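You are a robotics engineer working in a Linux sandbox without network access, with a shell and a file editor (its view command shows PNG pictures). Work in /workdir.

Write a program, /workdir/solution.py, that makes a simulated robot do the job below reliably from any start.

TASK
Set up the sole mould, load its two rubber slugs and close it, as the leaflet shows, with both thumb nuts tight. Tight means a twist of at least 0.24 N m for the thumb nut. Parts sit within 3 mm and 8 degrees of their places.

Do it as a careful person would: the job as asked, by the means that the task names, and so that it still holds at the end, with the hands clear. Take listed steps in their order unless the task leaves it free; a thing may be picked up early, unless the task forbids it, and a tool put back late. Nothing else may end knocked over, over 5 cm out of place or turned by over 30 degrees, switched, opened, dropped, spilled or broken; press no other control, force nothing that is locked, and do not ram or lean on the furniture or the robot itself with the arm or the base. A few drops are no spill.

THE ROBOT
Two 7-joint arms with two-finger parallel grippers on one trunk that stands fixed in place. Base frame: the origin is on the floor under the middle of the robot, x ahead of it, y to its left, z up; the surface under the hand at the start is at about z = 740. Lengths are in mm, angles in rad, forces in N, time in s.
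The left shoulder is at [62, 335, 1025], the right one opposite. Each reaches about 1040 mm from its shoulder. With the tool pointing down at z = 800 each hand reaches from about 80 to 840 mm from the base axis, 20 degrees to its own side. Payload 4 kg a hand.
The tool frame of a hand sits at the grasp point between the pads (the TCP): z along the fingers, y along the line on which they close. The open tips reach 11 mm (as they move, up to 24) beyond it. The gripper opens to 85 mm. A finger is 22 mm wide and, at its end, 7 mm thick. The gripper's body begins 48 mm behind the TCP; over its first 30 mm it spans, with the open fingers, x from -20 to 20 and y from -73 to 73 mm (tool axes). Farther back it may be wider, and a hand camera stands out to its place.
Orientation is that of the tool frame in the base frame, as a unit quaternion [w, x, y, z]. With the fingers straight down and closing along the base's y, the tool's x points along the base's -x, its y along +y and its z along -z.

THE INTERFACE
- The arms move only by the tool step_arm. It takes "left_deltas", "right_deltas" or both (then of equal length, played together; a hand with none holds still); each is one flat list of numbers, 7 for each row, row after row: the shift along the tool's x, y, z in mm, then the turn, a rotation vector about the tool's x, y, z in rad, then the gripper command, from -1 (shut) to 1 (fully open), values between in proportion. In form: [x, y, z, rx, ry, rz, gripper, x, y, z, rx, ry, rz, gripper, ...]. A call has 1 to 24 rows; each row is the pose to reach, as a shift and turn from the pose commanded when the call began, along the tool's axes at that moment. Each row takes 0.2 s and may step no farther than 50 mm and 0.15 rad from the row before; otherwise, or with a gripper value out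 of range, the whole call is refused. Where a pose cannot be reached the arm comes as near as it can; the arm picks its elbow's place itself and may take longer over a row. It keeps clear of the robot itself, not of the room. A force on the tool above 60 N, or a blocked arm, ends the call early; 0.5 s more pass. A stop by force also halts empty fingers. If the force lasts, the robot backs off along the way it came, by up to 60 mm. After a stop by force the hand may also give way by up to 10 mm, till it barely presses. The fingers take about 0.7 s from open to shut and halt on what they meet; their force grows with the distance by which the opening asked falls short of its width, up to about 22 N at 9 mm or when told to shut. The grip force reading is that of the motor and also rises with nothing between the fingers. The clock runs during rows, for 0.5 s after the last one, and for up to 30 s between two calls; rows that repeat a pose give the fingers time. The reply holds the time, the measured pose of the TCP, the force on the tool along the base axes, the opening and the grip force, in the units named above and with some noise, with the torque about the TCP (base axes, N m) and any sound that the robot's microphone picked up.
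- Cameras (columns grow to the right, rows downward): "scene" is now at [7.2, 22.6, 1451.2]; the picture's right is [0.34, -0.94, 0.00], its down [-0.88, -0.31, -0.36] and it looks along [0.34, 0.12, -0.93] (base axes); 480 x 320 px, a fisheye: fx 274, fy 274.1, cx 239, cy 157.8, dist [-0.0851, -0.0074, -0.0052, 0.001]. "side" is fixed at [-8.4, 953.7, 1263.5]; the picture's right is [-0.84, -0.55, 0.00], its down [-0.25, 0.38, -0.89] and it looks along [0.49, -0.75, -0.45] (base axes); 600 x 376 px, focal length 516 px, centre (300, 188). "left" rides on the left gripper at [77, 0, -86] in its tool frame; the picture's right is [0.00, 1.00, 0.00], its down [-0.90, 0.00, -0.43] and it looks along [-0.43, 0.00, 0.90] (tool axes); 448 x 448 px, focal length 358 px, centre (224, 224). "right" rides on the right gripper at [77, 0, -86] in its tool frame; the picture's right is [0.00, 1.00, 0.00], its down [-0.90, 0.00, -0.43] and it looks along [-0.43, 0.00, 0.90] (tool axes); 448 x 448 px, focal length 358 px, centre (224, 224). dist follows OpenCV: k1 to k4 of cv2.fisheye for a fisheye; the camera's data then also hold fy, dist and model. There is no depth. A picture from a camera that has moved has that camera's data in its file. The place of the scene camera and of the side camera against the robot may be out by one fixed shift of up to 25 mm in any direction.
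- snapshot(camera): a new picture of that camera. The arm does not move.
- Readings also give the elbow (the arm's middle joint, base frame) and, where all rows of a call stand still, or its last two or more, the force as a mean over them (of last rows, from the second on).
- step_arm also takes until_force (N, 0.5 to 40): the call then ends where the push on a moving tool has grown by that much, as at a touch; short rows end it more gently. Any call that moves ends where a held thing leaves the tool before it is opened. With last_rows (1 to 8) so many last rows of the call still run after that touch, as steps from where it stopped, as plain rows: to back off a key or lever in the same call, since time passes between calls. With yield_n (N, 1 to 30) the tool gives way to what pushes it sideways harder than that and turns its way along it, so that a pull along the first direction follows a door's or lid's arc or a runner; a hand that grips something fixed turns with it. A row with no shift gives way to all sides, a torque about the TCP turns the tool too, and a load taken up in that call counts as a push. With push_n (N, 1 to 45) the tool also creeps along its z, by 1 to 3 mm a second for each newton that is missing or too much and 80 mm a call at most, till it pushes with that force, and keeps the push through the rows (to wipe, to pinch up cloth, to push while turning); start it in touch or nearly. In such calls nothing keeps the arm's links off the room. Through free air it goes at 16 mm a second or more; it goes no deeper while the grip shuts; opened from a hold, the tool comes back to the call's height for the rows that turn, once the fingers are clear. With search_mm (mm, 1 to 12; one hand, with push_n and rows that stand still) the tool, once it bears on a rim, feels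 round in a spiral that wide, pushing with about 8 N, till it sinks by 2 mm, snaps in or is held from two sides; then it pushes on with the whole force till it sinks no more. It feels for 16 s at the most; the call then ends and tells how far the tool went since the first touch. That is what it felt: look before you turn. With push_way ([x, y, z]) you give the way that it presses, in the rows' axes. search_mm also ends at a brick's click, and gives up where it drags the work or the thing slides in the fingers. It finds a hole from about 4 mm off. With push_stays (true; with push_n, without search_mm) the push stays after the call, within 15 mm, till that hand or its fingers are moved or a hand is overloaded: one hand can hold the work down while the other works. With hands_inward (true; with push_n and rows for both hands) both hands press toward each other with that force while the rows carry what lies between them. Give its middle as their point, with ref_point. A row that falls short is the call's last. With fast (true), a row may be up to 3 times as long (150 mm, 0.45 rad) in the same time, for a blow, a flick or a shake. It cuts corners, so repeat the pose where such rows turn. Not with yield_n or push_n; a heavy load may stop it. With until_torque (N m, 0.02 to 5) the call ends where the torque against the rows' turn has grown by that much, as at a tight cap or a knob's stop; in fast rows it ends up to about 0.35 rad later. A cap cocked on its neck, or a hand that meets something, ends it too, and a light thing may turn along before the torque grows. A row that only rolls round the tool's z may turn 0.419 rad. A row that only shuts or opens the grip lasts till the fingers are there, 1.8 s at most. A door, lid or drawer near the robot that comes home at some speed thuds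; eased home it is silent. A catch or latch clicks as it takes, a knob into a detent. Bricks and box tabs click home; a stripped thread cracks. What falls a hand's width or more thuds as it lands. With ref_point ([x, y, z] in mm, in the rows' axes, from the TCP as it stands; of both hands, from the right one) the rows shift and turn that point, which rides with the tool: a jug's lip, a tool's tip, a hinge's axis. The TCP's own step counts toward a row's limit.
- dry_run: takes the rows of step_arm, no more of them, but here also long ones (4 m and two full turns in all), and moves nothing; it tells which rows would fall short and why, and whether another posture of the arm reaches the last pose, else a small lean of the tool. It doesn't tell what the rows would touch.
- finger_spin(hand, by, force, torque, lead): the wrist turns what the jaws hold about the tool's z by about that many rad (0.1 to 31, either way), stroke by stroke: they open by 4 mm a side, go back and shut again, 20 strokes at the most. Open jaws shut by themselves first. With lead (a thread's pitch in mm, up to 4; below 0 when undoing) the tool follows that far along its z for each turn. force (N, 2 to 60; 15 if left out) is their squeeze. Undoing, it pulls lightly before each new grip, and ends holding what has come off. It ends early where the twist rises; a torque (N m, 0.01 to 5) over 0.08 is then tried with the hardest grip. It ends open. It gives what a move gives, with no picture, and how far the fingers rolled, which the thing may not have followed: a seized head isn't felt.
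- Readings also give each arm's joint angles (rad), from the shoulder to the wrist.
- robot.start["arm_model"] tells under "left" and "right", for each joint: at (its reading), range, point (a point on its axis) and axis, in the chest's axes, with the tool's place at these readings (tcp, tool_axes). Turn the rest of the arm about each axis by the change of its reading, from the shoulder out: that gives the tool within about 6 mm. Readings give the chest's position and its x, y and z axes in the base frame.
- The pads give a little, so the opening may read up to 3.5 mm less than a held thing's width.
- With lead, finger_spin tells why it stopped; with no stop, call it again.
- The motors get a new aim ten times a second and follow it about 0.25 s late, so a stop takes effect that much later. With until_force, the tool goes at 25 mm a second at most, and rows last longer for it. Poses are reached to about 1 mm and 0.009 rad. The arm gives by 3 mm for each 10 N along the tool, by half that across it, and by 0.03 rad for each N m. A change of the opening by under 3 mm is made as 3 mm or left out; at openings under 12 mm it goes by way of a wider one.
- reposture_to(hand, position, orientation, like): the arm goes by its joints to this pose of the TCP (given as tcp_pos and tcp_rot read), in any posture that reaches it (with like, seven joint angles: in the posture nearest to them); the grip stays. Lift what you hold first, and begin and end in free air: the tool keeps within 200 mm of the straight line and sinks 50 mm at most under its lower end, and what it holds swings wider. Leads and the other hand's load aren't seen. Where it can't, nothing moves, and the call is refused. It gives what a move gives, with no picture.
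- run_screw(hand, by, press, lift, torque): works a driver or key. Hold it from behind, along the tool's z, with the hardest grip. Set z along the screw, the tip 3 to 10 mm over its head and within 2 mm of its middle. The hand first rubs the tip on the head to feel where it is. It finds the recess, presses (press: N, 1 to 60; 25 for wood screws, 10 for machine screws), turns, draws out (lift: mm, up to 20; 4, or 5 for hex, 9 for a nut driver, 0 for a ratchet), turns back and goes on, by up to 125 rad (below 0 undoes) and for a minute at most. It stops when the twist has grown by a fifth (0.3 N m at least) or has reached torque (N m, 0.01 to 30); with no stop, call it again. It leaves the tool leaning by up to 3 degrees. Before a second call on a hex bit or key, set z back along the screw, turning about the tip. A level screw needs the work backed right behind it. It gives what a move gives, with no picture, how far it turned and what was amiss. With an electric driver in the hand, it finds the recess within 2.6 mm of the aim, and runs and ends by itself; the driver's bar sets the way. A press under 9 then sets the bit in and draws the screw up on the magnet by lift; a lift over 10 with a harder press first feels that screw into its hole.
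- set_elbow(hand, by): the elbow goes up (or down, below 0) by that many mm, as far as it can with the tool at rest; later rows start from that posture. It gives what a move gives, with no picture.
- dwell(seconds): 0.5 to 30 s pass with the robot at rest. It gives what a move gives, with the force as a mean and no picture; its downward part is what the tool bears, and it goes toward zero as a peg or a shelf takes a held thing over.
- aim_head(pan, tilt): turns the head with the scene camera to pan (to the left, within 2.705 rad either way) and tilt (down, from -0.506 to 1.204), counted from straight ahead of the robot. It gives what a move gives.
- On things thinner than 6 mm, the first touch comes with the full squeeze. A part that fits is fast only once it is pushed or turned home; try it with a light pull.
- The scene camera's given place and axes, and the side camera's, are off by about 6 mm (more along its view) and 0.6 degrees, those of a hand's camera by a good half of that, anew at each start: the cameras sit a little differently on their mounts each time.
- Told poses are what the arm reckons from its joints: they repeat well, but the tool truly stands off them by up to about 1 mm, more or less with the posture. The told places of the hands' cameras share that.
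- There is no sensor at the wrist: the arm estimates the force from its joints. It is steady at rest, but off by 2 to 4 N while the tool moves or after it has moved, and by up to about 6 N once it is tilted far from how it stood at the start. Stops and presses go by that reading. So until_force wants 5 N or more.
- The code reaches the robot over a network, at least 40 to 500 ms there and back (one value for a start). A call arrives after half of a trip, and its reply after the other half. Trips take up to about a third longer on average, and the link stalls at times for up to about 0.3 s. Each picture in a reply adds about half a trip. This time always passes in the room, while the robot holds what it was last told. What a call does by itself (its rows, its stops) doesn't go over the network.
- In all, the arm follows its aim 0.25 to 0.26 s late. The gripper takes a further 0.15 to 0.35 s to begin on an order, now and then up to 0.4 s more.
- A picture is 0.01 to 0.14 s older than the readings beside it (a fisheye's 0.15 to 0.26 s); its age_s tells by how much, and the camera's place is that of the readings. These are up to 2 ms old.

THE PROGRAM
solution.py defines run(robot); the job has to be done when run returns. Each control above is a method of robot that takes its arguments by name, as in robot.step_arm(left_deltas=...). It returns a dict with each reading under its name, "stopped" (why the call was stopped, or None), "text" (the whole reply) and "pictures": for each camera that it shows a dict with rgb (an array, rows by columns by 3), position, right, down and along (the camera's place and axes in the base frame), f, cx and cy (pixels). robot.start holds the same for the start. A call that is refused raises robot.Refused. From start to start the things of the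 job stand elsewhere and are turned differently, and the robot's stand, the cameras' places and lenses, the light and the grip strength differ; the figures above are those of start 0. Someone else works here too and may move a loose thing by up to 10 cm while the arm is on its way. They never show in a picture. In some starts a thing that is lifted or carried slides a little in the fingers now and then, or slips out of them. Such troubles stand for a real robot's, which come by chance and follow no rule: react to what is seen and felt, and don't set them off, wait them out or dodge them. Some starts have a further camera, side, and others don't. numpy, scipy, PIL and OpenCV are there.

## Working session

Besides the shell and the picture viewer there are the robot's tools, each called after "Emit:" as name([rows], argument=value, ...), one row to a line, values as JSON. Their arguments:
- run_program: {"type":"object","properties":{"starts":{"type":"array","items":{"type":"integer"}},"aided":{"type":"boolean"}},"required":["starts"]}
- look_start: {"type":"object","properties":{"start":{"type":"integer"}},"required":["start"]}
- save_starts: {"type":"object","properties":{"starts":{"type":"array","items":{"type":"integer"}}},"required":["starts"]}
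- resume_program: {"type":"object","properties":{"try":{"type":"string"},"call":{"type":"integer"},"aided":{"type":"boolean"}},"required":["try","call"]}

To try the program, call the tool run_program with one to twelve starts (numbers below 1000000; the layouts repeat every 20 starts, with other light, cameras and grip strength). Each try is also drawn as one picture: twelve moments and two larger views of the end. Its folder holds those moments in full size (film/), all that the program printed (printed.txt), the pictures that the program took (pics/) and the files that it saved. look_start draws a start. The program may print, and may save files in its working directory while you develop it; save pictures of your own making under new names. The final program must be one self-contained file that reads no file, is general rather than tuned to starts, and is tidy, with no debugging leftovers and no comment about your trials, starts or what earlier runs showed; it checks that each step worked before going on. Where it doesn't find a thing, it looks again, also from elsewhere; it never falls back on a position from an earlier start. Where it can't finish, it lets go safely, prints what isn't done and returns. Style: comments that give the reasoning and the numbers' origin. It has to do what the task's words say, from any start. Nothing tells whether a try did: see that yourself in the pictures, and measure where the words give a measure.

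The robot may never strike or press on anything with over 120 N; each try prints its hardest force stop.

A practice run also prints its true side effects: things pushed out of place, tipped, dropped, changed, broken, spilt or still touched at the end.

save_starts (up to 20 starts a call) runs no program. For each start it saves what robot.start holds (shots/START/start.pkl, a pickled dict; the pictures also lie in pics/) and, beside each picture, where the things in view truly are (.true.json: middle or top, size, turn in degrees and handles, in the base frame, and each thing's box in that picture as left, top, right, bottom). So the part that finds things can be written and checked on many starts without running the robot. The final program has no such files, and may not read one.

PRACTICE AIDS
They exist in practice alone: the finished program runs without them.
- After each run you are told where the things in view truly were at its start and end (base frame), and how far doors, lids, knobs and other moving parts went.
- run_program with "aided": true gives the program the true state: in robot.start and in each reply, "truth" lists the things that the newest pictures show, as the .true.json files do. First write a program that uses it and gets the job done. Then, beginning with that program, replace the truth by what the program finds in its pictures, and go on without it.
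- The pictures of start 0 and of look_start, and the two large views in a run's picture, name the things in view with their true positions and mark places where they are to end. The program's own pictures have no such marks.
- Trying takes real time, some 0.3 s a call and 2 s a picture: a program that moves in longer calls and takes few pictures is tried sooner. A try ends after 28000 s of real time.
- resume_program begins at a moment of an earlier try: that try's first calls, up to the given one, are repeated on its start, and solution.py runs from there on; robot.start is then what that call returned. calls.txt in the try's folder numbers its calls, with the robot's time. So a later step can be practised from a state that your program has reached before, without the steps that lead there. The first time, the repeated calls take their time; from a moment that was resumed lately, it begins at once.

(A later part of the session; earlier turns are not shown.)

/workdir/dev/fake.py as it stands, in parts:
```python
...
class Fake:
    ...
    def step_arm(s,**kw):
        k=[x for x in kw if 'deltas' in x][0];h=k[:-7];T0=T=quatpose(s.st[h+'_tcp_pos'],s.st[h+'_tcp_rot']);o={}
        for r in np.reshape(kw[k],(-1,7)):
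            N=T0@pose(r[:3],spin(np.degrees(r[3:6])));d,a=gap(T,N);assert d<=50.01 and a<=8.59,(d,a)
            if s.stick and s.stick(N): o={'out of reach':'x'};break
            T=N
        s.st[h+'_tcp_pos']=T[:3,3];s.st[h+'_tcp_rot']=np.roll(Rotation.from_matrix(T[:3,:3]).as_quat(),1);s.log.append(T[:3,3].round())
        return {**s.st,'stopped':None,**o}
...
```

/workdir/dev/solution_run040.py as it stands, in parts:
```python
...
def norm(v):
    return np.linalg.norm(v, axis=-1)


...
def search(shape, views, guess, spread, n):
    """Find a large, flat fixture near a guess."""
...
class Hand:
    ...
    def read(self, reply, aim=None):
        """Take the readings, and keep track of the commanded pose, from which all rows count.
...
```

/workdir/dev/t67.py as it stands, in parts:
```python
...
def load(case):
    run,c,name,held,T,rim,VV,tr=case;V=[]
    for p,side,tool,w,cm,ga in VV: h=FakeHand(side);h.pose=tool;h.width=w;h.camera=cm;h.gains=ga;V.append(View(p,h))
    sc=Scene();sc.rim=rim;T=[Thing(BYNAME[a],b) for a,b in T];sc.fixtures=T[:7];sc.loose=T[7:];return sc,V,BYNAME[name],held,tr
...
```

```bash
cd /workdir && cmp solution.py dev/solution_run040.py && echo same; ls runs/040_start1030 runs/040_start1030/film | head -40; for s in 1030 1031 1032 1033 1034 1035 1036 1037 1038 1039; do echo "== $s"; cat runs/040_start$s/printed.txt | cut -c1-200; done
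```

```text
same
runs/040_start1030:
calls.txt
film
film.png
pics
printed.txt
solution.py

runs/040_start1030/film:
00_0s.png
01_38s.png
02_95s.png
03_138s.png
04_233s.png
05_357s.png
06_497s.png
07_761s.png
08_897s.png
09_1048s.png
10_1358s.png
11_1537s.png
== 1030
the heel plate is not where it was; trying again
The mould is loaded and closed, and both thumb nuts are tight.
== 1031
The mould is loaded and closed, and both thumb nuts are tight.
== 1032
The mould is loaded and closed, and both thumb nuts are tight.
== 1033
the red half left the fingers; trying again
The mould is loaded and closed, and both thumb nuts are tight.
== 1034
the heel plate is not where it was; trying again
The mould is loaded and closed, and both thumb nuts are tight.
== 1035
The mould is loaded and closed, and both thumb nuts are tight.
== 1036
the slug is not where it was; trying again
The mould is loaded and closed, and both thumb nuts are tight.
== 1037
the slug is not where it was; trying again
The mould is loaded and closed, and both thumb nuts are tight.
== 1038
The mould is loaded and closed, and both thumb nuts are tight.
== 1039
The mould is loaded and closed, and both thumb nuts are tight.
```

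View /workdir/runs/040_start1033/film.png

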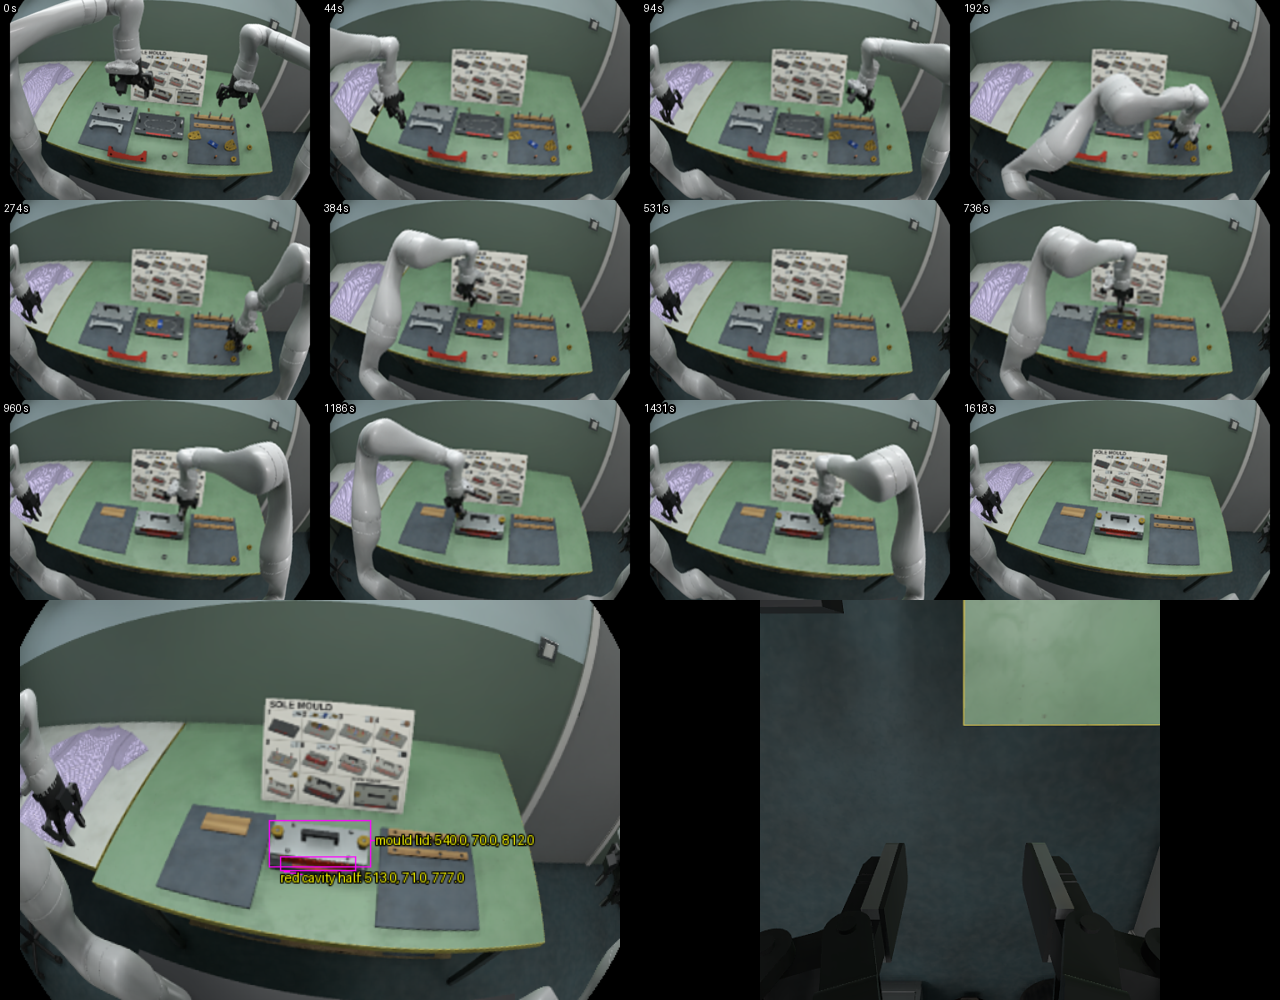

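View /workdir/runs/040_start1035/film.png

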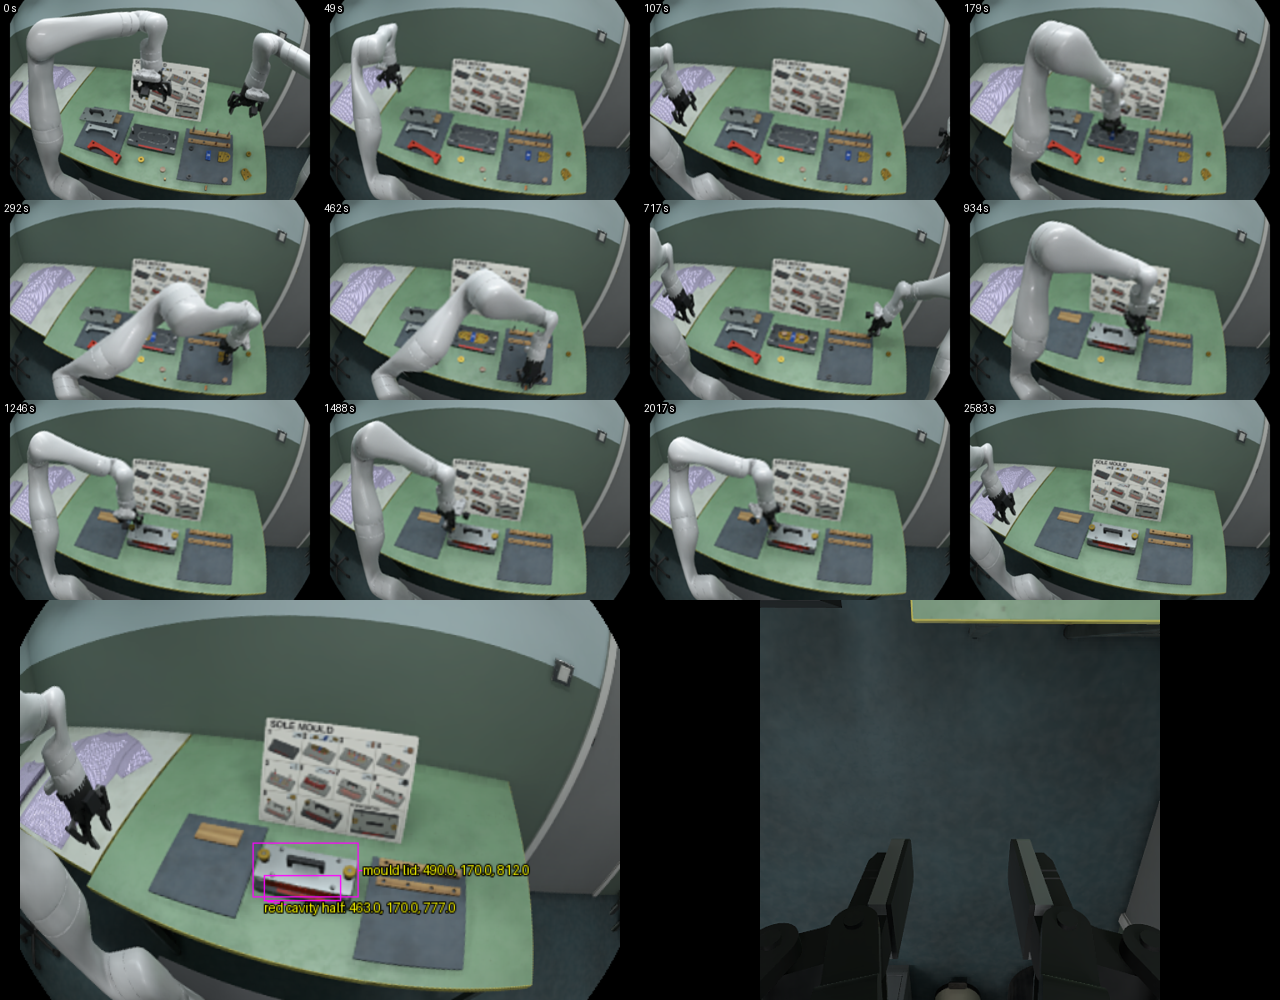

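```bash
cd /workdir && tail -n 130 runs/040_start1035/calls.txt | cut -c1-170 | grep -n -i "spin" | head -60; echo; for s in 1030 1031 1032 1033 1034 1035 1036 1037 1038 1039; do echo "$s spins: $(grep -c finger_spin runs/040_start$s/calls.txt)"; done; tail -n 3 runs/040_start1030/calls.txt | cut -c1-250
```

```text
2:574 1324.6 s finger_spin
9:581 1412.9 s finger_spin
17:589 1477.9 s finger_spin
23:595 1546.8 s finger_spin
30:602 1625.5 s finger_spin
36:608 1725.1 s finger_spin
44:616 1775.8 s finger_spin
50:622 1854.6 s finger_spin
57:629 1941.7 s finger_spin
64:636 2017.4 s finger_spin
71:643 2100.3 s finger_spin
77:649 2161.9 s finger_spin
84:656 2235.2 s finger_spin
94:666 2289.7 s finger_spin
102:674 2377.2 s finger_spin
109:681 2461.6 s finger_spin
119:691 2527.2 s finger_spin
126:698 2571.5 s finger_spin

1030 spins: 8
1031 spins: 8
1032 spins: 8
1033 spins: 8
1034 spins: 8
1035 spins: 21
1036 spins: 8
1037 spins: 8
1038 spins: 8
1039 spins: 8
571 1534.8 s step_arm
572 1535.9 s step_arm
573 1537.0 s step_arm
```

```bash
cd /workdir && grep -n "def .*\(screw\|tight\|nut\|spin\)" solution.py | head; grep -n "finger_spin" solution.py | head
```

```text
39:def spin(vector):
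2199:    def screw(self, seat):
2227:    def sight_nut(self, hand, nut):
2238:    def tighten(self):
2216:        reply = self.robot.finger_spin(hand=hand.side, by=15.0, force=15, torque=TORQUE, lead=PITCH)
```

```bash
cd /workdir && sed -n 2190,2297p solution.py | cut -c1-190
```

```text
    def recover(self):
        """Leave both hands empty, and note where a part fell."""
        for hand in self.hands:
            self.audit_due |= self.surveyed and self.over_mould(hand.pose[:3, 3], 40)
            if hand.load and hand.width > hand.span - 5:
                self.set_down(hand)
            if hand.load:
                self.lost_at[hand.load.shape], hand.load = hand.pose @ hand.load.pose, None

    def screw(self, seat):
        """Give the nut on a stud some two and a half turns, and tell how tight it is on its collar.

        That is 2 if it took the twist without turning, 1 if it took it after turning, else 0.
        In longer spells of turning the hand drifts off the nut's height, so each begins with a new look.
        """
        scene = self.scene
        nut, seated = scene.fitted[seat], scene.mould()[2, 3] + ON_COLLAR + NUT.size[2] / 2
        site = Site(nut, twins(NUT, nut.pose), scene.things(nut), (12,))
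        plan = cheapest(self.hands, scene, [site], [site], [make_grip(NUT, 0, 0, 0, 0, 0, HOLDS[NUT][0][4], 0)])
        if not plan:
            raise Trouble("no grip is free on the thumb nut")
        hand = plan.hand
        hand.opening = plan.opening
        self.go(hand, raised(plan.take, STAND_OFF))
        if hand.feel(pose(self.sight_nut(hand, nut) - plan.lying[:3, 3]) @ plan.take, TOUCH):
            raise Trouble("the fingers did not get round the thumb nut")
        reply = self.robot.finger_spin(hand=hand.side, by=15.0, force=15, torque=TORQUE, lead=PITCH)
        hand.read(reply)
        rolled, stopped = reply["fingers rolled"], reply["stopped"] or ""
        nut.pose = raised(nut.pose, max(-PITCH * rolled / (2 * np.pi), min(seated - nut.place[2], 0)))
        hand.grip(max(hand.width, plan.opening))
        hand.move(raised(hand.aim, STAND_OFF))
        # In a weak grip the pads slip a little short of the torque, which still leaves a fifth to spare.
        slip = re.search(r"at about ([\d.]+) N m", stopped)
        twist = TORQUE if "torque asked" in stopped else float(slip[1]) if slip else 0
        return 0 if twist < 0.8 * TORQUE or nut.place[2] > seated + 3 else 2 if rolled < 0.5 else 1

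    def sight_nut(self, hand, nut):
        """Update how far down its stud a nut is, and return its place as this hand sees it."""
        view = hand.view()
        self.scene.draw([view], self.scene.things(nut))
        known = stiffness((1.5, 1.5, 3, 0.3, 0.3, 1))
        T, *ratings = refine(NUT, [view], best_of(NUT, [view], scatter(nut.pose, 20, (1, 1, 2, 0, 0, 0)), known), known)
        if score(*ratings) < 0.45:
            raise Trouble("the thumb nut is not on its stud")
        nut.pose = raised(nut.pose, T[2, 3] - nut.place[2])
        return T[:3, 3]

    def tighten(self):
        """Turn the nuts by turns, so that the lid stays level."""
        self.turns.append(self.screw(STEPS[-1][len(self.turns) % 2]))

    def empty_seats(self):
        """Those of the first step that is not complete."""
        steps = ([seat for seat in step if seat not in self.scene.fitted] for step in STEPS)
        return next(filter(None, steps), [])

    def left_to_do(self):
        if self.empty_seats():
            return f"the {self.empty_seats()[0].shape.name} and the parts after it are not fitted"
        # Tightening one nut may slacken the other, so each has to be found tight more than once.
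        tight = all(sum(turns) >= 3 and turns[-1] for turns in (self.turns[::2], self.turns[1::2]))
        return None if tight else "the thumb nuts are not tight"

    def work(self):
        """Go on step by step; after any trouble, clear the hands and look again."""
        best, idle, upset = 0, 0, False
        while self.left_to_do() and idle < PATIENCE:
            try:
                if upset:
                    self.recover()
                upset = False
                if not self.surveyed:
                    self.survey()
                elif self.audit_due:
                    self.audit()
                elif self.empty_seats():
                    self.advance(self.empty_seats())
                else:
                    self.tighten()
            except (Trouble, self.robot.Refused) as trouble:
                print(f"{trouble}; trying again")
                upset = True
            # The nuts have 9 mm to go each, which with the checks makes eight spells of turning.
            progress = len(self.scene.fitted) + min(len(self.turns), 8)
            best, idle = max(best, progress), 0 if progress > best else idle + 1

    def finish(self):
        """Put down whatever is still held, and take both hands away."""
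        for _ in range(3):
            try:
                self.recover()
                for hand in self.hands:
                    hand.retire(Relief(self.scene.things()))
                return
            except (Trouble, self.robot.Refused) as trouble:
                print(f"{trouble}; trying again")


def run(robot):
    job = Job(robot)
    try:
        job.work()
    except Impossible as reason:
        print(f"Giving up: {reason}.")
    job.finish()
    undone = job.left_to_do()
    print(f"Not done: {undone}." if undone else "The mould is loaded and closed, and both thumb nuts are tight.")
```

```bash
cd /workdir && for s in 1030 1031 1032 1033 1034 1035 1036 1037 1038 1039; do echo "$s: $(awk '{ if ($4=="finger_spin") printf "%s:%.0f ", $1, $2-p; p=$2 }' runs/040_start$s/calls.txt)"; done; ls runs/040_start1035/pics | tail -n 60 | tr '\n' ' '; cat dev/pics.py | head -30
```

```text
1030: 514:64 521:64 528:64 538:64 546:46 554:44 561:13 567:14 
1031: 512:65 520:64 527:64 534:64 540:57 548:58 555:13 561:14 
1032: 521:65 528:64 537:65 543:65 550:47 557:56 566:13 573:13 
1033: 539:63 545:65 553:64 566:64 576:44 585:45 592:14 598:14 
1034: 571:65 577:64 584:64 590:64 597:54 604:45 610:13 616:14 
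1035: 550:64 558:64 565:64 574:64 581:76 589:54 595:59 602:68 608:91 616:40 622:70 629:76 636:66 643:69 649:50 656:62 666:39 674:71 681:72 691:49 698:34 
1036: 572:64 578:65 585:65 591:64 599:35 606:44 615:13 622:12 
1037: 514:64 524:64 531:64 539:64 546:56 552:45 560:12 567:12 
1038: 539:64 546:63 556:64 562:64 569:45 577:44 584:12 591:14 
1039: 570:64 577:64 586:64 593:64 600:47 607:65 613:13 619:13 
553_left.json 553_left.png 560_right.json 560_right.png 562_right.json 562_right.png 568_right.json 568_right.png 576_right.json 576_right.png 583_left.json 583_left.png 585_left.json 585_left.png 592_left.json 592_left.png 598_left.json 598_left.png 600_left.json 600_left.png 609_left.json 609_left.png 617_left.json 617_left.png 627_left.json 627_left.png 635_left.json 635_left.png 644_left.json 644_left.png 650_left.json 650_left.png 658_left.json 658_left.png 665_left.json 665_left.png 674_left.json 674_left.png 680_left.json 680_left.png 688_left.json 688_left.png 695_left.json 695_left.png 703_left.json 703_left.png 709_left.json 709_left.png 717_left.json 717_left.png 727_left.json 727_left.png 736_left.json 736_left.png 743_left.json 743_left.png 754_left.json 754_left.png 761_left.json 761_left.png exec(open('/workdir/dev/lib.py').read())
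# pics.py run from n : the first n snapshots from a call on
ims=[];lab=[]
for a in sys.argv[1:]:
    run,frm,n=a.split(':');H,V=rviews(run,int(frm)+60,int(frm))
    for v in V[:int(n)]: ims.append(cv2.resize(v.image,(330,330)));lab.append(f'{run[-3:]} {v.call}')
mont(ims,min(4,len(ims)),'/workdir/dev/o.png',labels=lab)
```

```bash
cd /workdir && python3 - <<'E'
import json,glob,cv2,numpy as np,os,time
fs=sorted(glob.glob('runs/040_start1035/pics/*.png'))[-21:]
ims=[]
for f in fs:
    j=json.load(open(f[:-4]+'.json'))
    im=cv2.imread(f)[120:400,84:364].copy()
    im=cv2.resize(im,(200,200))
    cv2.putText(im,os.path.basename(f)[:5],(3,14),0,.5,(0,255,255),1)
    ims.append(im)
    print(os.path.basename(f),np.round(j.get('position'),0), np.round(j.get('right'),2), time.strftime('%H:%M:%S',time.gmtime(os.path.getmtime(f))))
cv2.imwrite('dev/o1035.png',np.vstack([np.hstack(ims[i:i+7]) for i in (0,7,14)]))
E
stat -c '%y %n' runs/040_start10*/film.png runs/040_start1035/solution.py | cut -c12-19,36-; ls -d runs/03[1-9]* | head -20 | tr '\n' ' '; sed -n 572,590p runs/040_start1035/calls.txt
```

```text
600_left.png [489. 353. 967.] [ 1. -0.  0.] 00:00:00
609_left.png [543.  10. 967.] [-0.7  -0.71 -0.01] 00:00:00
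617_left.png [555. 237. 964.] [-0.5  -0.86 -0.  ] 00:00:00
627_left.png [554.  25. 964.] [-0.5  -0.87 -0.  ] 00:00:00
635_left.png [555. 237. 959.] [-0.5  -0.87 -0.  ] 00:00:00
644_left.png [489. -14. 960.] [-1.  0.  0.] 00:00:00
650_left.png [489. 199. 957.] [-1.    0.01 -0.  ] 00:00:00
658_left.png [422.  25. 958.] [-0.5   0.87  0.  ] 00:00:00
665_left.png [528. 209. 957.] [-0.87 -0.5  -0.  ] 00:00:00
674_left.png [526.  -2. 958.] [-0.87 -0.5  -0.01] 00:00:00
680_left.png [508. 201. 957.] [-0.97 -0.26 -0.  ] 00:00:00
688_left.png [469. -11. 957.] [-0.97  0.26 -0.  ] 00:00:00
695_left.png [450. 209. 957.] [-0.87  0.5  -0.  ] 00:00:00
703_left.png [554.  26. 958.] [-0.5  -0.87 -0.  ] 00:00:00
709_left.png [556. 238. 957.] [-0.5  -0.86  0.  ] 00:00:00
717_left.png [434.  10. 957.] [-0.71  0.71  0.  ] 00:00:00
727_left.png [555. 238. 957.] [-0.5  -0.87  0.  ] 00:00:00
736_left.png [555.  25. 957.] [-0.5  -0.86 -0.  ] 00:00:00
743_left.png [556. 238. 958.] [-0.5  -0.86 -0.  ] 00:00:00
754_left.png [555.  26. 958.] [-0.49 -0.87 -0.  ] 00:00:00
761_left.png [469. 202. 957.] [-0.97  0.26 -0.  ] 00:00:00
00:00:00 runs/040_start1030/film.png
00:00:00 runs/040_start1031/film.png
00:00:00 runs/040_start1032/film.png
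00:00:00 runs/040_start1033/film.png
00:00:00 runs/040_start1034/film.png
00:00:00 runs/040_start1035/film.png
00:00:00 runs/040_start1036/film.png
00:00:00 runs/040_start1037/film.png
00:00:00 runs/040_start1038/film.png
00:00:00 runs/040_start1039/film.png
14:12:38 runs/040_start1035/solution.py
572 1256.1 s snapshot
573 1260.2 s step_arm
574 1324.6 s finger_spin
575 1325.3 s step_arm
576 1326.7 s step_arm
577 1332.5 s step_arm
578 1333.2 s step_arm
579 1333.3 s snapshot
580 1337.2 s step_arm
581 1412.9 s finger_spin
582 1413.7 s step_arm
583 1415.0 s step_arm
584 1418.2 s step_arm
585 1419.3 s set_elbow
586 1420.3 s step_arm
587 1420.3 s snapshot
588 1424.2 s step_arm
589 1477.9 s finger_spin
590 1478.6 s step_arm
```

View /workdir/dev/o1035.png

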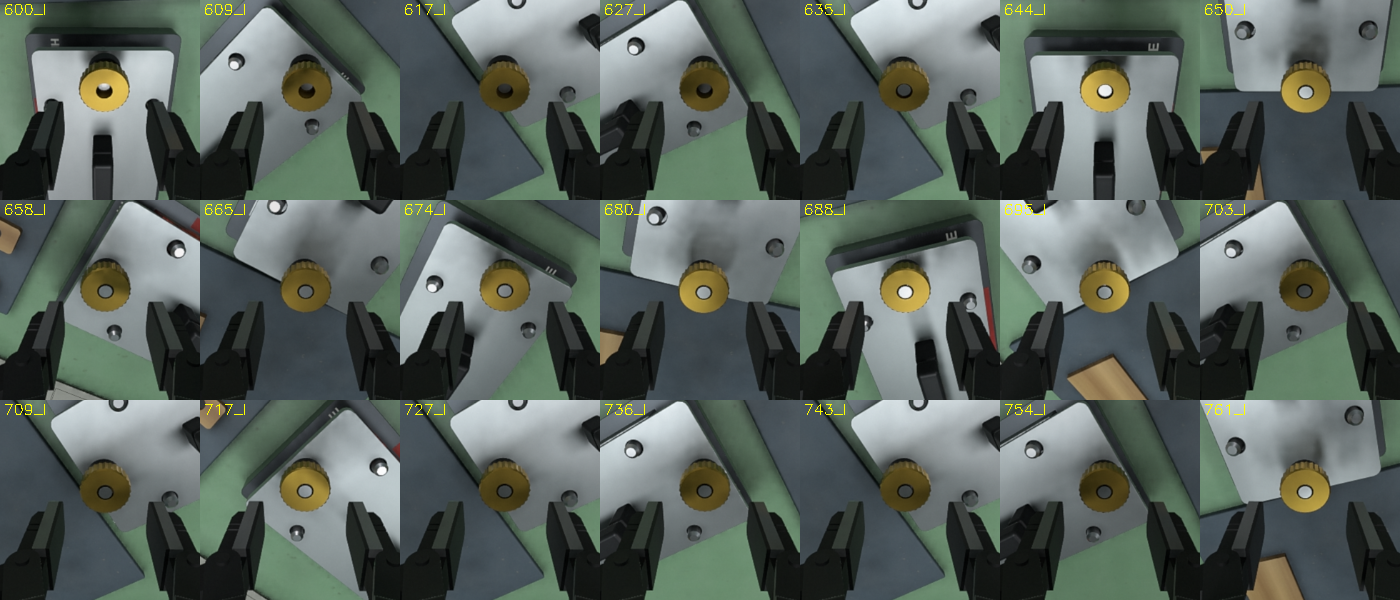

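```bash
cd /workdir && ls dev/exp_nut* && cut -c1-200 dev/exp_nut.py | head -70; python3 - <<'E'
import glob,pickle,collections,re
c=collections.Counter()
for f in sorted(glob.glob('/workdir/runs/0[23]*/log.txt')):
    for l in open(f,errors='ignore'):
        if 'twist' in l or 'slip' in l and 'N m' in l:
            m=re.search(r"(the twist|the pads|pads|the fingers).*",l)
            if m: c[re.sub(r'\d+\.\d{3,}','#',m[0])[:150]]+=1
for k,v in c.most_common(14): print(v,k)
E
```

```text
dev/exp_nut.py
import numpy as np
def run(robot):
    W=42.8/42.5-1
    def S(rows,**kw): return robot.step_arm(left_deltas=[x for r in rows for x in r],**kw)
    def nut():
        for c in('left','scene'):
            o=robot.snapshot(camera=c);L=[t['yaw'] for t in o.get('truth',[]) if 'nut' in t['name'] and t['centre'][1]<200]
            if L: return L
    def down(): S([[0,0,5*(i+1),0,0,0,W] for i in range(8)]+[[0,0,40,0,0,0,W]])
    def up(): S([[0,0,0,0,0,0,.2]]);S([[0,0,-10*(i+1),0,0,0,.2] for i in range(4)]+[[0,0,-40,0,0,0,.2]])
    print(nut())
    down();S([[0,0,0,0,0,0,-1]]*2);S([[0,0,0,0,0,-.1*(i+1),-1] for i in range(12)]);up();print('undone',nut())
    for t in(.1,.1,.16,.16,.24,.24,.32,.32,.42,.42,.5,.6,.8):
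        down();o=robot.finger_spin(hand='left',by=3.,force=15,torque=t,lead=1.5);up()
        print(t,o['fingers rolled'],o['strokes'],(o['stopped'] or '')[-25:],[o[k] for k in o if 'sound' in k or 'hear' in k],nut(),np.round(o['left_tcp_pos']))
```

```bash
cd /workdir && grep -n "^STAND_OFF\|^TORQUE\|^PITCH" solution.py | cut -c1-200; SO=$(python3 -c "
import solution;print(solution.STAND_OFF)"); echo $SO
cat > dev/exp_nut2.py <<E
import numpy as np
from scipy.spatial.transform import Rotation as R
def run(robot):
    st=[robot.start]; print(robot.start['text'][:900])
    Z=957.3-86-$SO; G=48/42.5-1
    P0=np.array(robot.start['left_tcp_pos'],float); print('P0',P0,'Z',Z)
    def go(p):
        o=st[0]; q=o['left_tcp_rot']; M=R.from_quat([*q[1:],q[0]]).as_matrix()
        d=M.T@(np.array(p)-np.array(o['left_tcp_pos'])); n=min(22,max(2,int(np.ceil(np.linalg.norm(d)/10))))
        rows=[[*(d*(i+1)/n),0,0,0,G] for i in range(n)]+[[*d,0,0,0,G]]
        st[0]=robot.step_arm(left_deltas=[float(x) for r in rows for x in r])
        if st[0]['stopped']: print('stopped',st[0]['stopped'])
    def nut(y):
        for c in('left','scene'):
            o=robot.snapshot(camera=c)
            L=[(round(t['yaw'],1),round(t['centre'][2],1)) for t in o.get('truth',[]) if 'nut' in t['name'] and abs(t['centre'][1]-y)<40]
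            if L: return L
    def spin(xy,**kw):
        go([*xy,Z]); o=st[0]=robot.finger_spin(hand='left',lead=1.5,**kw); go([*xy,Z+45])
        print(kw,'rolled',o['fingers rolled'],'strokes',o.get('strokes'),'|',o['stopped'],'|',nut(xy[1]))
    for xy,n in((P0[:2],1),(P0[:2]+[0.5,212],1)):
        go([*st[0]['left_tcp_pos'][:2],Z+70]); go([*xy,Z+70]); go([*xy,Z+45]); print('nut at',xy,nut(xy[1]))
        for _ in range(n): spin(xy,by=15.,force=15,torque=.36)
        for t in(.24,.30,.36): spin(xy,by=2.,force=40,torque=t)
E
python3 -c "import ast;ast.parse(open('dev/exp_nut2.py').read())" && cp dev/exp_nut2.py solution.py
```

```text
1778:STAND_OFF = 40  # from here the camera has the whole of a small part in sight beyond the fingertips
1781:TORQUE = 0.36   # N m; half as much again as the 0.24 asked, as the reading wanders by 0.1
1783:PITCH = 1.5     # of the studs' thread
40
```

Emit:
resume_program(try="040_start1035", call=589, aided=true)

```text
start 1035: the program ran to its end; ended at 1727 s after 50 calls; force stops 0; side effects: none; picture: runs/041_start1035/film.png
truly, at the start (base frame, mm): guide pin middle [575.0, -24.0, 778.0], turned -90.0 degrees; guide pin middle [575.0, -88.0, 778.0], turned -90.0 degrees; guide pin middle [575.0, -152.0, 778.0], turned -90.0 degrees; guide pin middle [575.0, -216.0, 778.0], turned -90.0 degrees; core pin middle [287.0, 65.0, 752.0], turned -27.0 degrees; core pin middle [276.0, -128.0, 745.0], turned 92.0 degrees; core pin middle [520.0, -152.0, 761.0], turned -90.0 degrees; core pin middle [520.0, -216.0, 761.0], turned -90.0 degrees; heel tread plate middle [366.0, -333.0, 745.0], turned -146.0 degrees; size insert middle [448.0, -117.0, 754.0], turned -90.0 degrees; toe tread plate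 middle [448.0, -203.0, 754.0], turned -90.0 degrees; rubber slug middle [321.0, -213.0, 756.0], turned -139.0 degrees; rubber slug middle [335.0, 86.0, 747.0], turned 104.0 degrees; red cavity half middle [339.0, 385.0, 762.0], turned 79.0 degrees; silver cavity half middle [453.0, 450.0, 762.0], turned -88.0 degrees; mould lid middle [556.0, 529.0, 778.0], turned 93.0 degrees
truly, at the end (base frame, mm): guide pin middle [450.0, 96.0, 777.0], turned -79.0 degrees; guide pin middle [530.0, 96.0, 777.0], turned -82.0 degrees; guide pin middle [450.0, 244.0, 777.0], turned -103.0 degrees; guide pin middle [530.0, 244.0, 777.0], turned -116.0 degrees; core pin middle [496.0, 105.0, 776.0], turned -30.0 degrees; core pin middle [491.0, 237.0, 776.0], turned -17.0 degrees; heel tread plate middle [490.0, 215.0, 769.0], turned -90.0 degrees; size insert middle [489.0, 170.0, 769.0], turned -90.0 degrees; toe tread plate middle [491.0, 125.0, 769.0], turned -90.0 degrees; rubber slug middle [490.0, 214.0, 781.0], turned -127.0 degrees; rubber slug middle [490.0, 127.0, 781.0], turned 111.0 degrees; red cavity half middle [463.0, 170.0, 777.0], turned -90.0 degrees; silver cavity half middle [517.0, 170.0, 777.0], turned -90.0 degrees; mould lid middle [490.0, 170.0, 812.0], turned 90.0 degrees; clamp collar middle [490.0, 277.0, 803.0], turned 119.0 degrees; clamp collar middle [490.0, 65.0, 803.0], turned 62.0 degrees
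time_s: 1477.9
left_tcp_pos: [489.8, 63.9, 831.6]
left_tcp_rot: [-0.003, -0.683, 0.73, -0.002]
left_contact_force: [-0.4, 0.9, -0.8]
left_mean force: [-0.41, 0.94, -0.86]
left_wrist_torque: [-0.03, -0.16, -0.05]
left_gripper_width: 48.3
left_gripper_force: 0.1
left_joint angles: [0.319, 0.731, -0.374, 1.59, 0.314, 0.878, 0.829]
left_elbow: [326.8, 247.9, 1339.0]
right_tcp_pos: [300.6, -580.1, 1020.5]
right_tcp_rot: [0.0, 0.706, 0.708, -0.001]
right_contact_force: [-1.7, 0.9, 0.8]
right_mean force: [-1.76, 0.84, 0.8]
right_wrist_torque: [-0.26, -0.13, 0.11]
right_gripper_width: 38.4
right_gripper_force: 0.1
right_joint angles: [-0.377, 0.126, 0.489, 1.824, -0.061, 1.206, 2.459]
right_elbow: [108.9, -355.9, 1442.1]
chest position: [-0.2, -0.1, 1025.0]
chest axes: [[1.0, 0.0, 0.0], [0.0, 1.0, 0.0], [0.0, 0.0, 1.0]]
head pan, tilt: [0.227, 0.777]
fingers rolled: 8.046
strokes: 6
stopped: the
P0 [489.8  63.9 831.6] Z 831.3
nut at [489.8  63.9] None
{'by': 15.0, 'force': 15, 'torque': 0.36} rolled 2.67 strokes 4 | the twist at the wrist rose to the torque asked for | None
{'by': 2.0, 'force': 40, 'torque': 0.24} rolled 0.0 strokes 2 | the twist at the wrist rose to the torque asked for | None
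{'by': 2.0, 'force': 40, 'torque': 0.3} rolled 2.007 strokes 3 | None | None
{'by': 2.0, 'force': 40, 'torque': 0.36} rolled 2.007 strokes 3 | None | None
nut at [490.3 275.9] None
{'by': 15.0, 'force': 15, 'torque': 0.36} rolled 7.348 strokes 5 | None | None
{'by': 2.0, 'force': 40, 'torque': 0.24} rolled 0.017 strokes 2 | the twist at the wrist rose to the torque asked for | None
{'by': 2.0, 'force': 40, 'torque': 0.3} rolled 2.007 strokes 3 | None | None
{'by': 2.0, 'force': 40, 'torque': 0.36} rolled 2.007 strokes 3 | None | None
```

```bash
cd /workdir && cp dev/solution_run040.py solution.py && cmp solution.py runs/040_start1035/solution.py && echo restored
```

```text
restored
```

```bash
cd /workdir && python3 - <<'E'
import json,glob,cv2,numpy as np,os
C={1030:(490,220),1031:(540,170),1032:(540,270),1033:(540,70),1034:(590,120),1035:(490,170),1036:(490,220),1037:(490,270),1038:(440,220),1039:(490,220)}
def ortho(f,c,z,s=1.15):
    j=json.load(open(f[:-4]+'.json')); im=cv2.imread(f)
    u,v=np.meshgrid(np.arange(290)-145,np.arange(160)-80)
    P=np.stack([c[0]-v/s,c[1]-u/s,np.full(u.shape,z)],-1)-np.array(j['position'])
    d=P@np.array(j['along']); F=j.get('f',358)
    x=(P@np.array(j['right']))/d*F+j.get('cx',224); y=(P@np.array(j['down']))/d*F+j.get('cy',224)
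    ok=(d>0)&(x>=0)&(x<448)&(y>=0)&(y<448)
    return cv2.remap(im,x.astype('f4'),y.astype('f4'),cv2.INTER_LINEAR),ok[45:115,55:235].mean()
A=[];B=[]
for s,c in C.items():
    fs=[f for f in sorted(glob.glob(f'runs/040_start{s}/pics/*.png')) if f.endswith(('left.png','right.png'))]
    last=None
    for f in fs:
        o,cov=ortho(f,c,785)
        m=o[55:105,120:170].astype(int)
        blue=((m[...,0]>1.5*m[...,2])&(m[...,0]>1.25*m[...,1])&(m[...,0]>50)).sum()
        if cov>.97 and blue>120: last=(f,o)
    o=last[1].copy(); cv2.putText(o,f'{s} {os.path.basename(last[0])[:3]}',(3,13),0,.45,(0,255,255),1); A.append(o)
    e=cv2.imread(sorted(glob.glob(f'runs/040_start{s}/film/*.png'))[-1]); e=cv2.resize(e,(290,194),interpolation=cv2.INTER_AREA)
    cv2.putText(e,str(s),(3,13),0,.45,(0,255,255),1); B.append(e)
cv2.imwrite('dev/o_end.png',np.vstack([np.hstack(A[:5]),np.hstack(B[:5]),np.hstack(A[5:]),np.hstack(B[5:])]))
E
cmp solution.py dev/solution_run040.py && echo final-in-place
```

```text
final-in-place
```

View /workdir/dev/o_end.png

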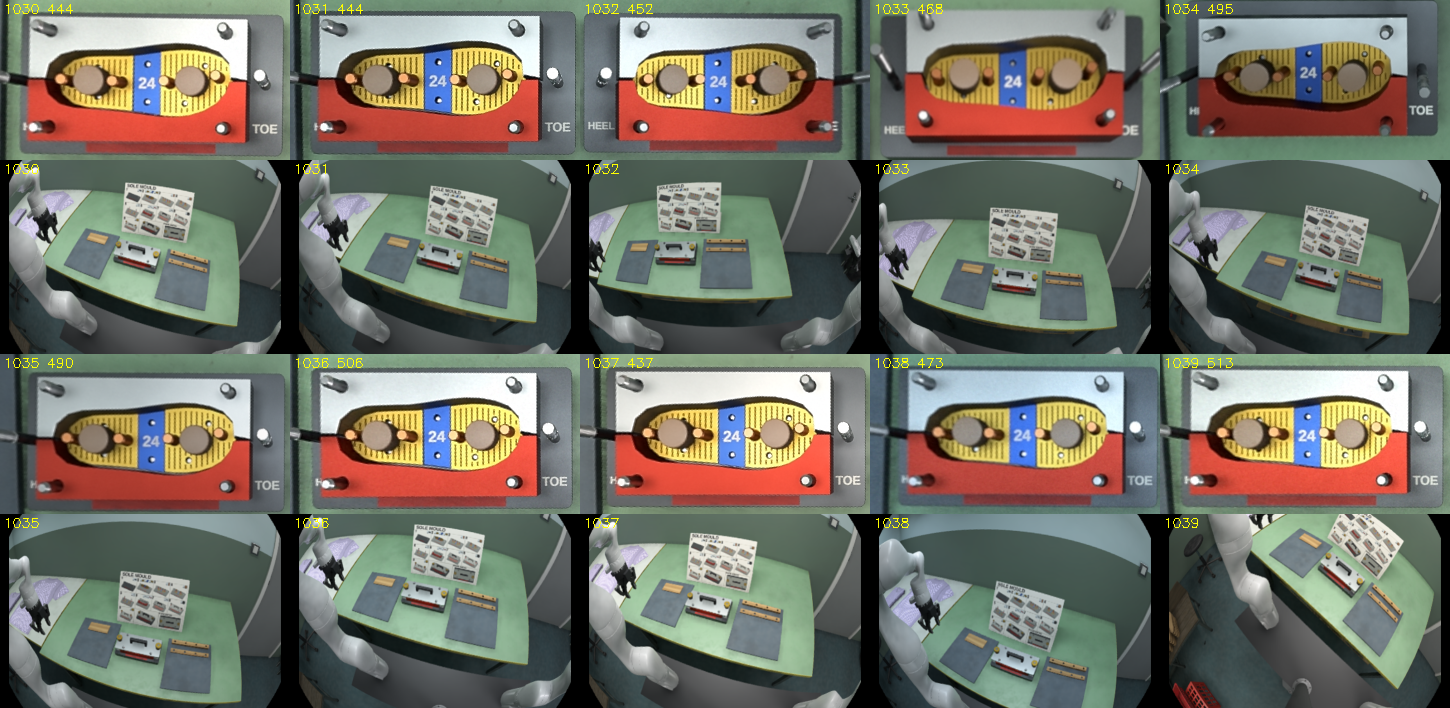

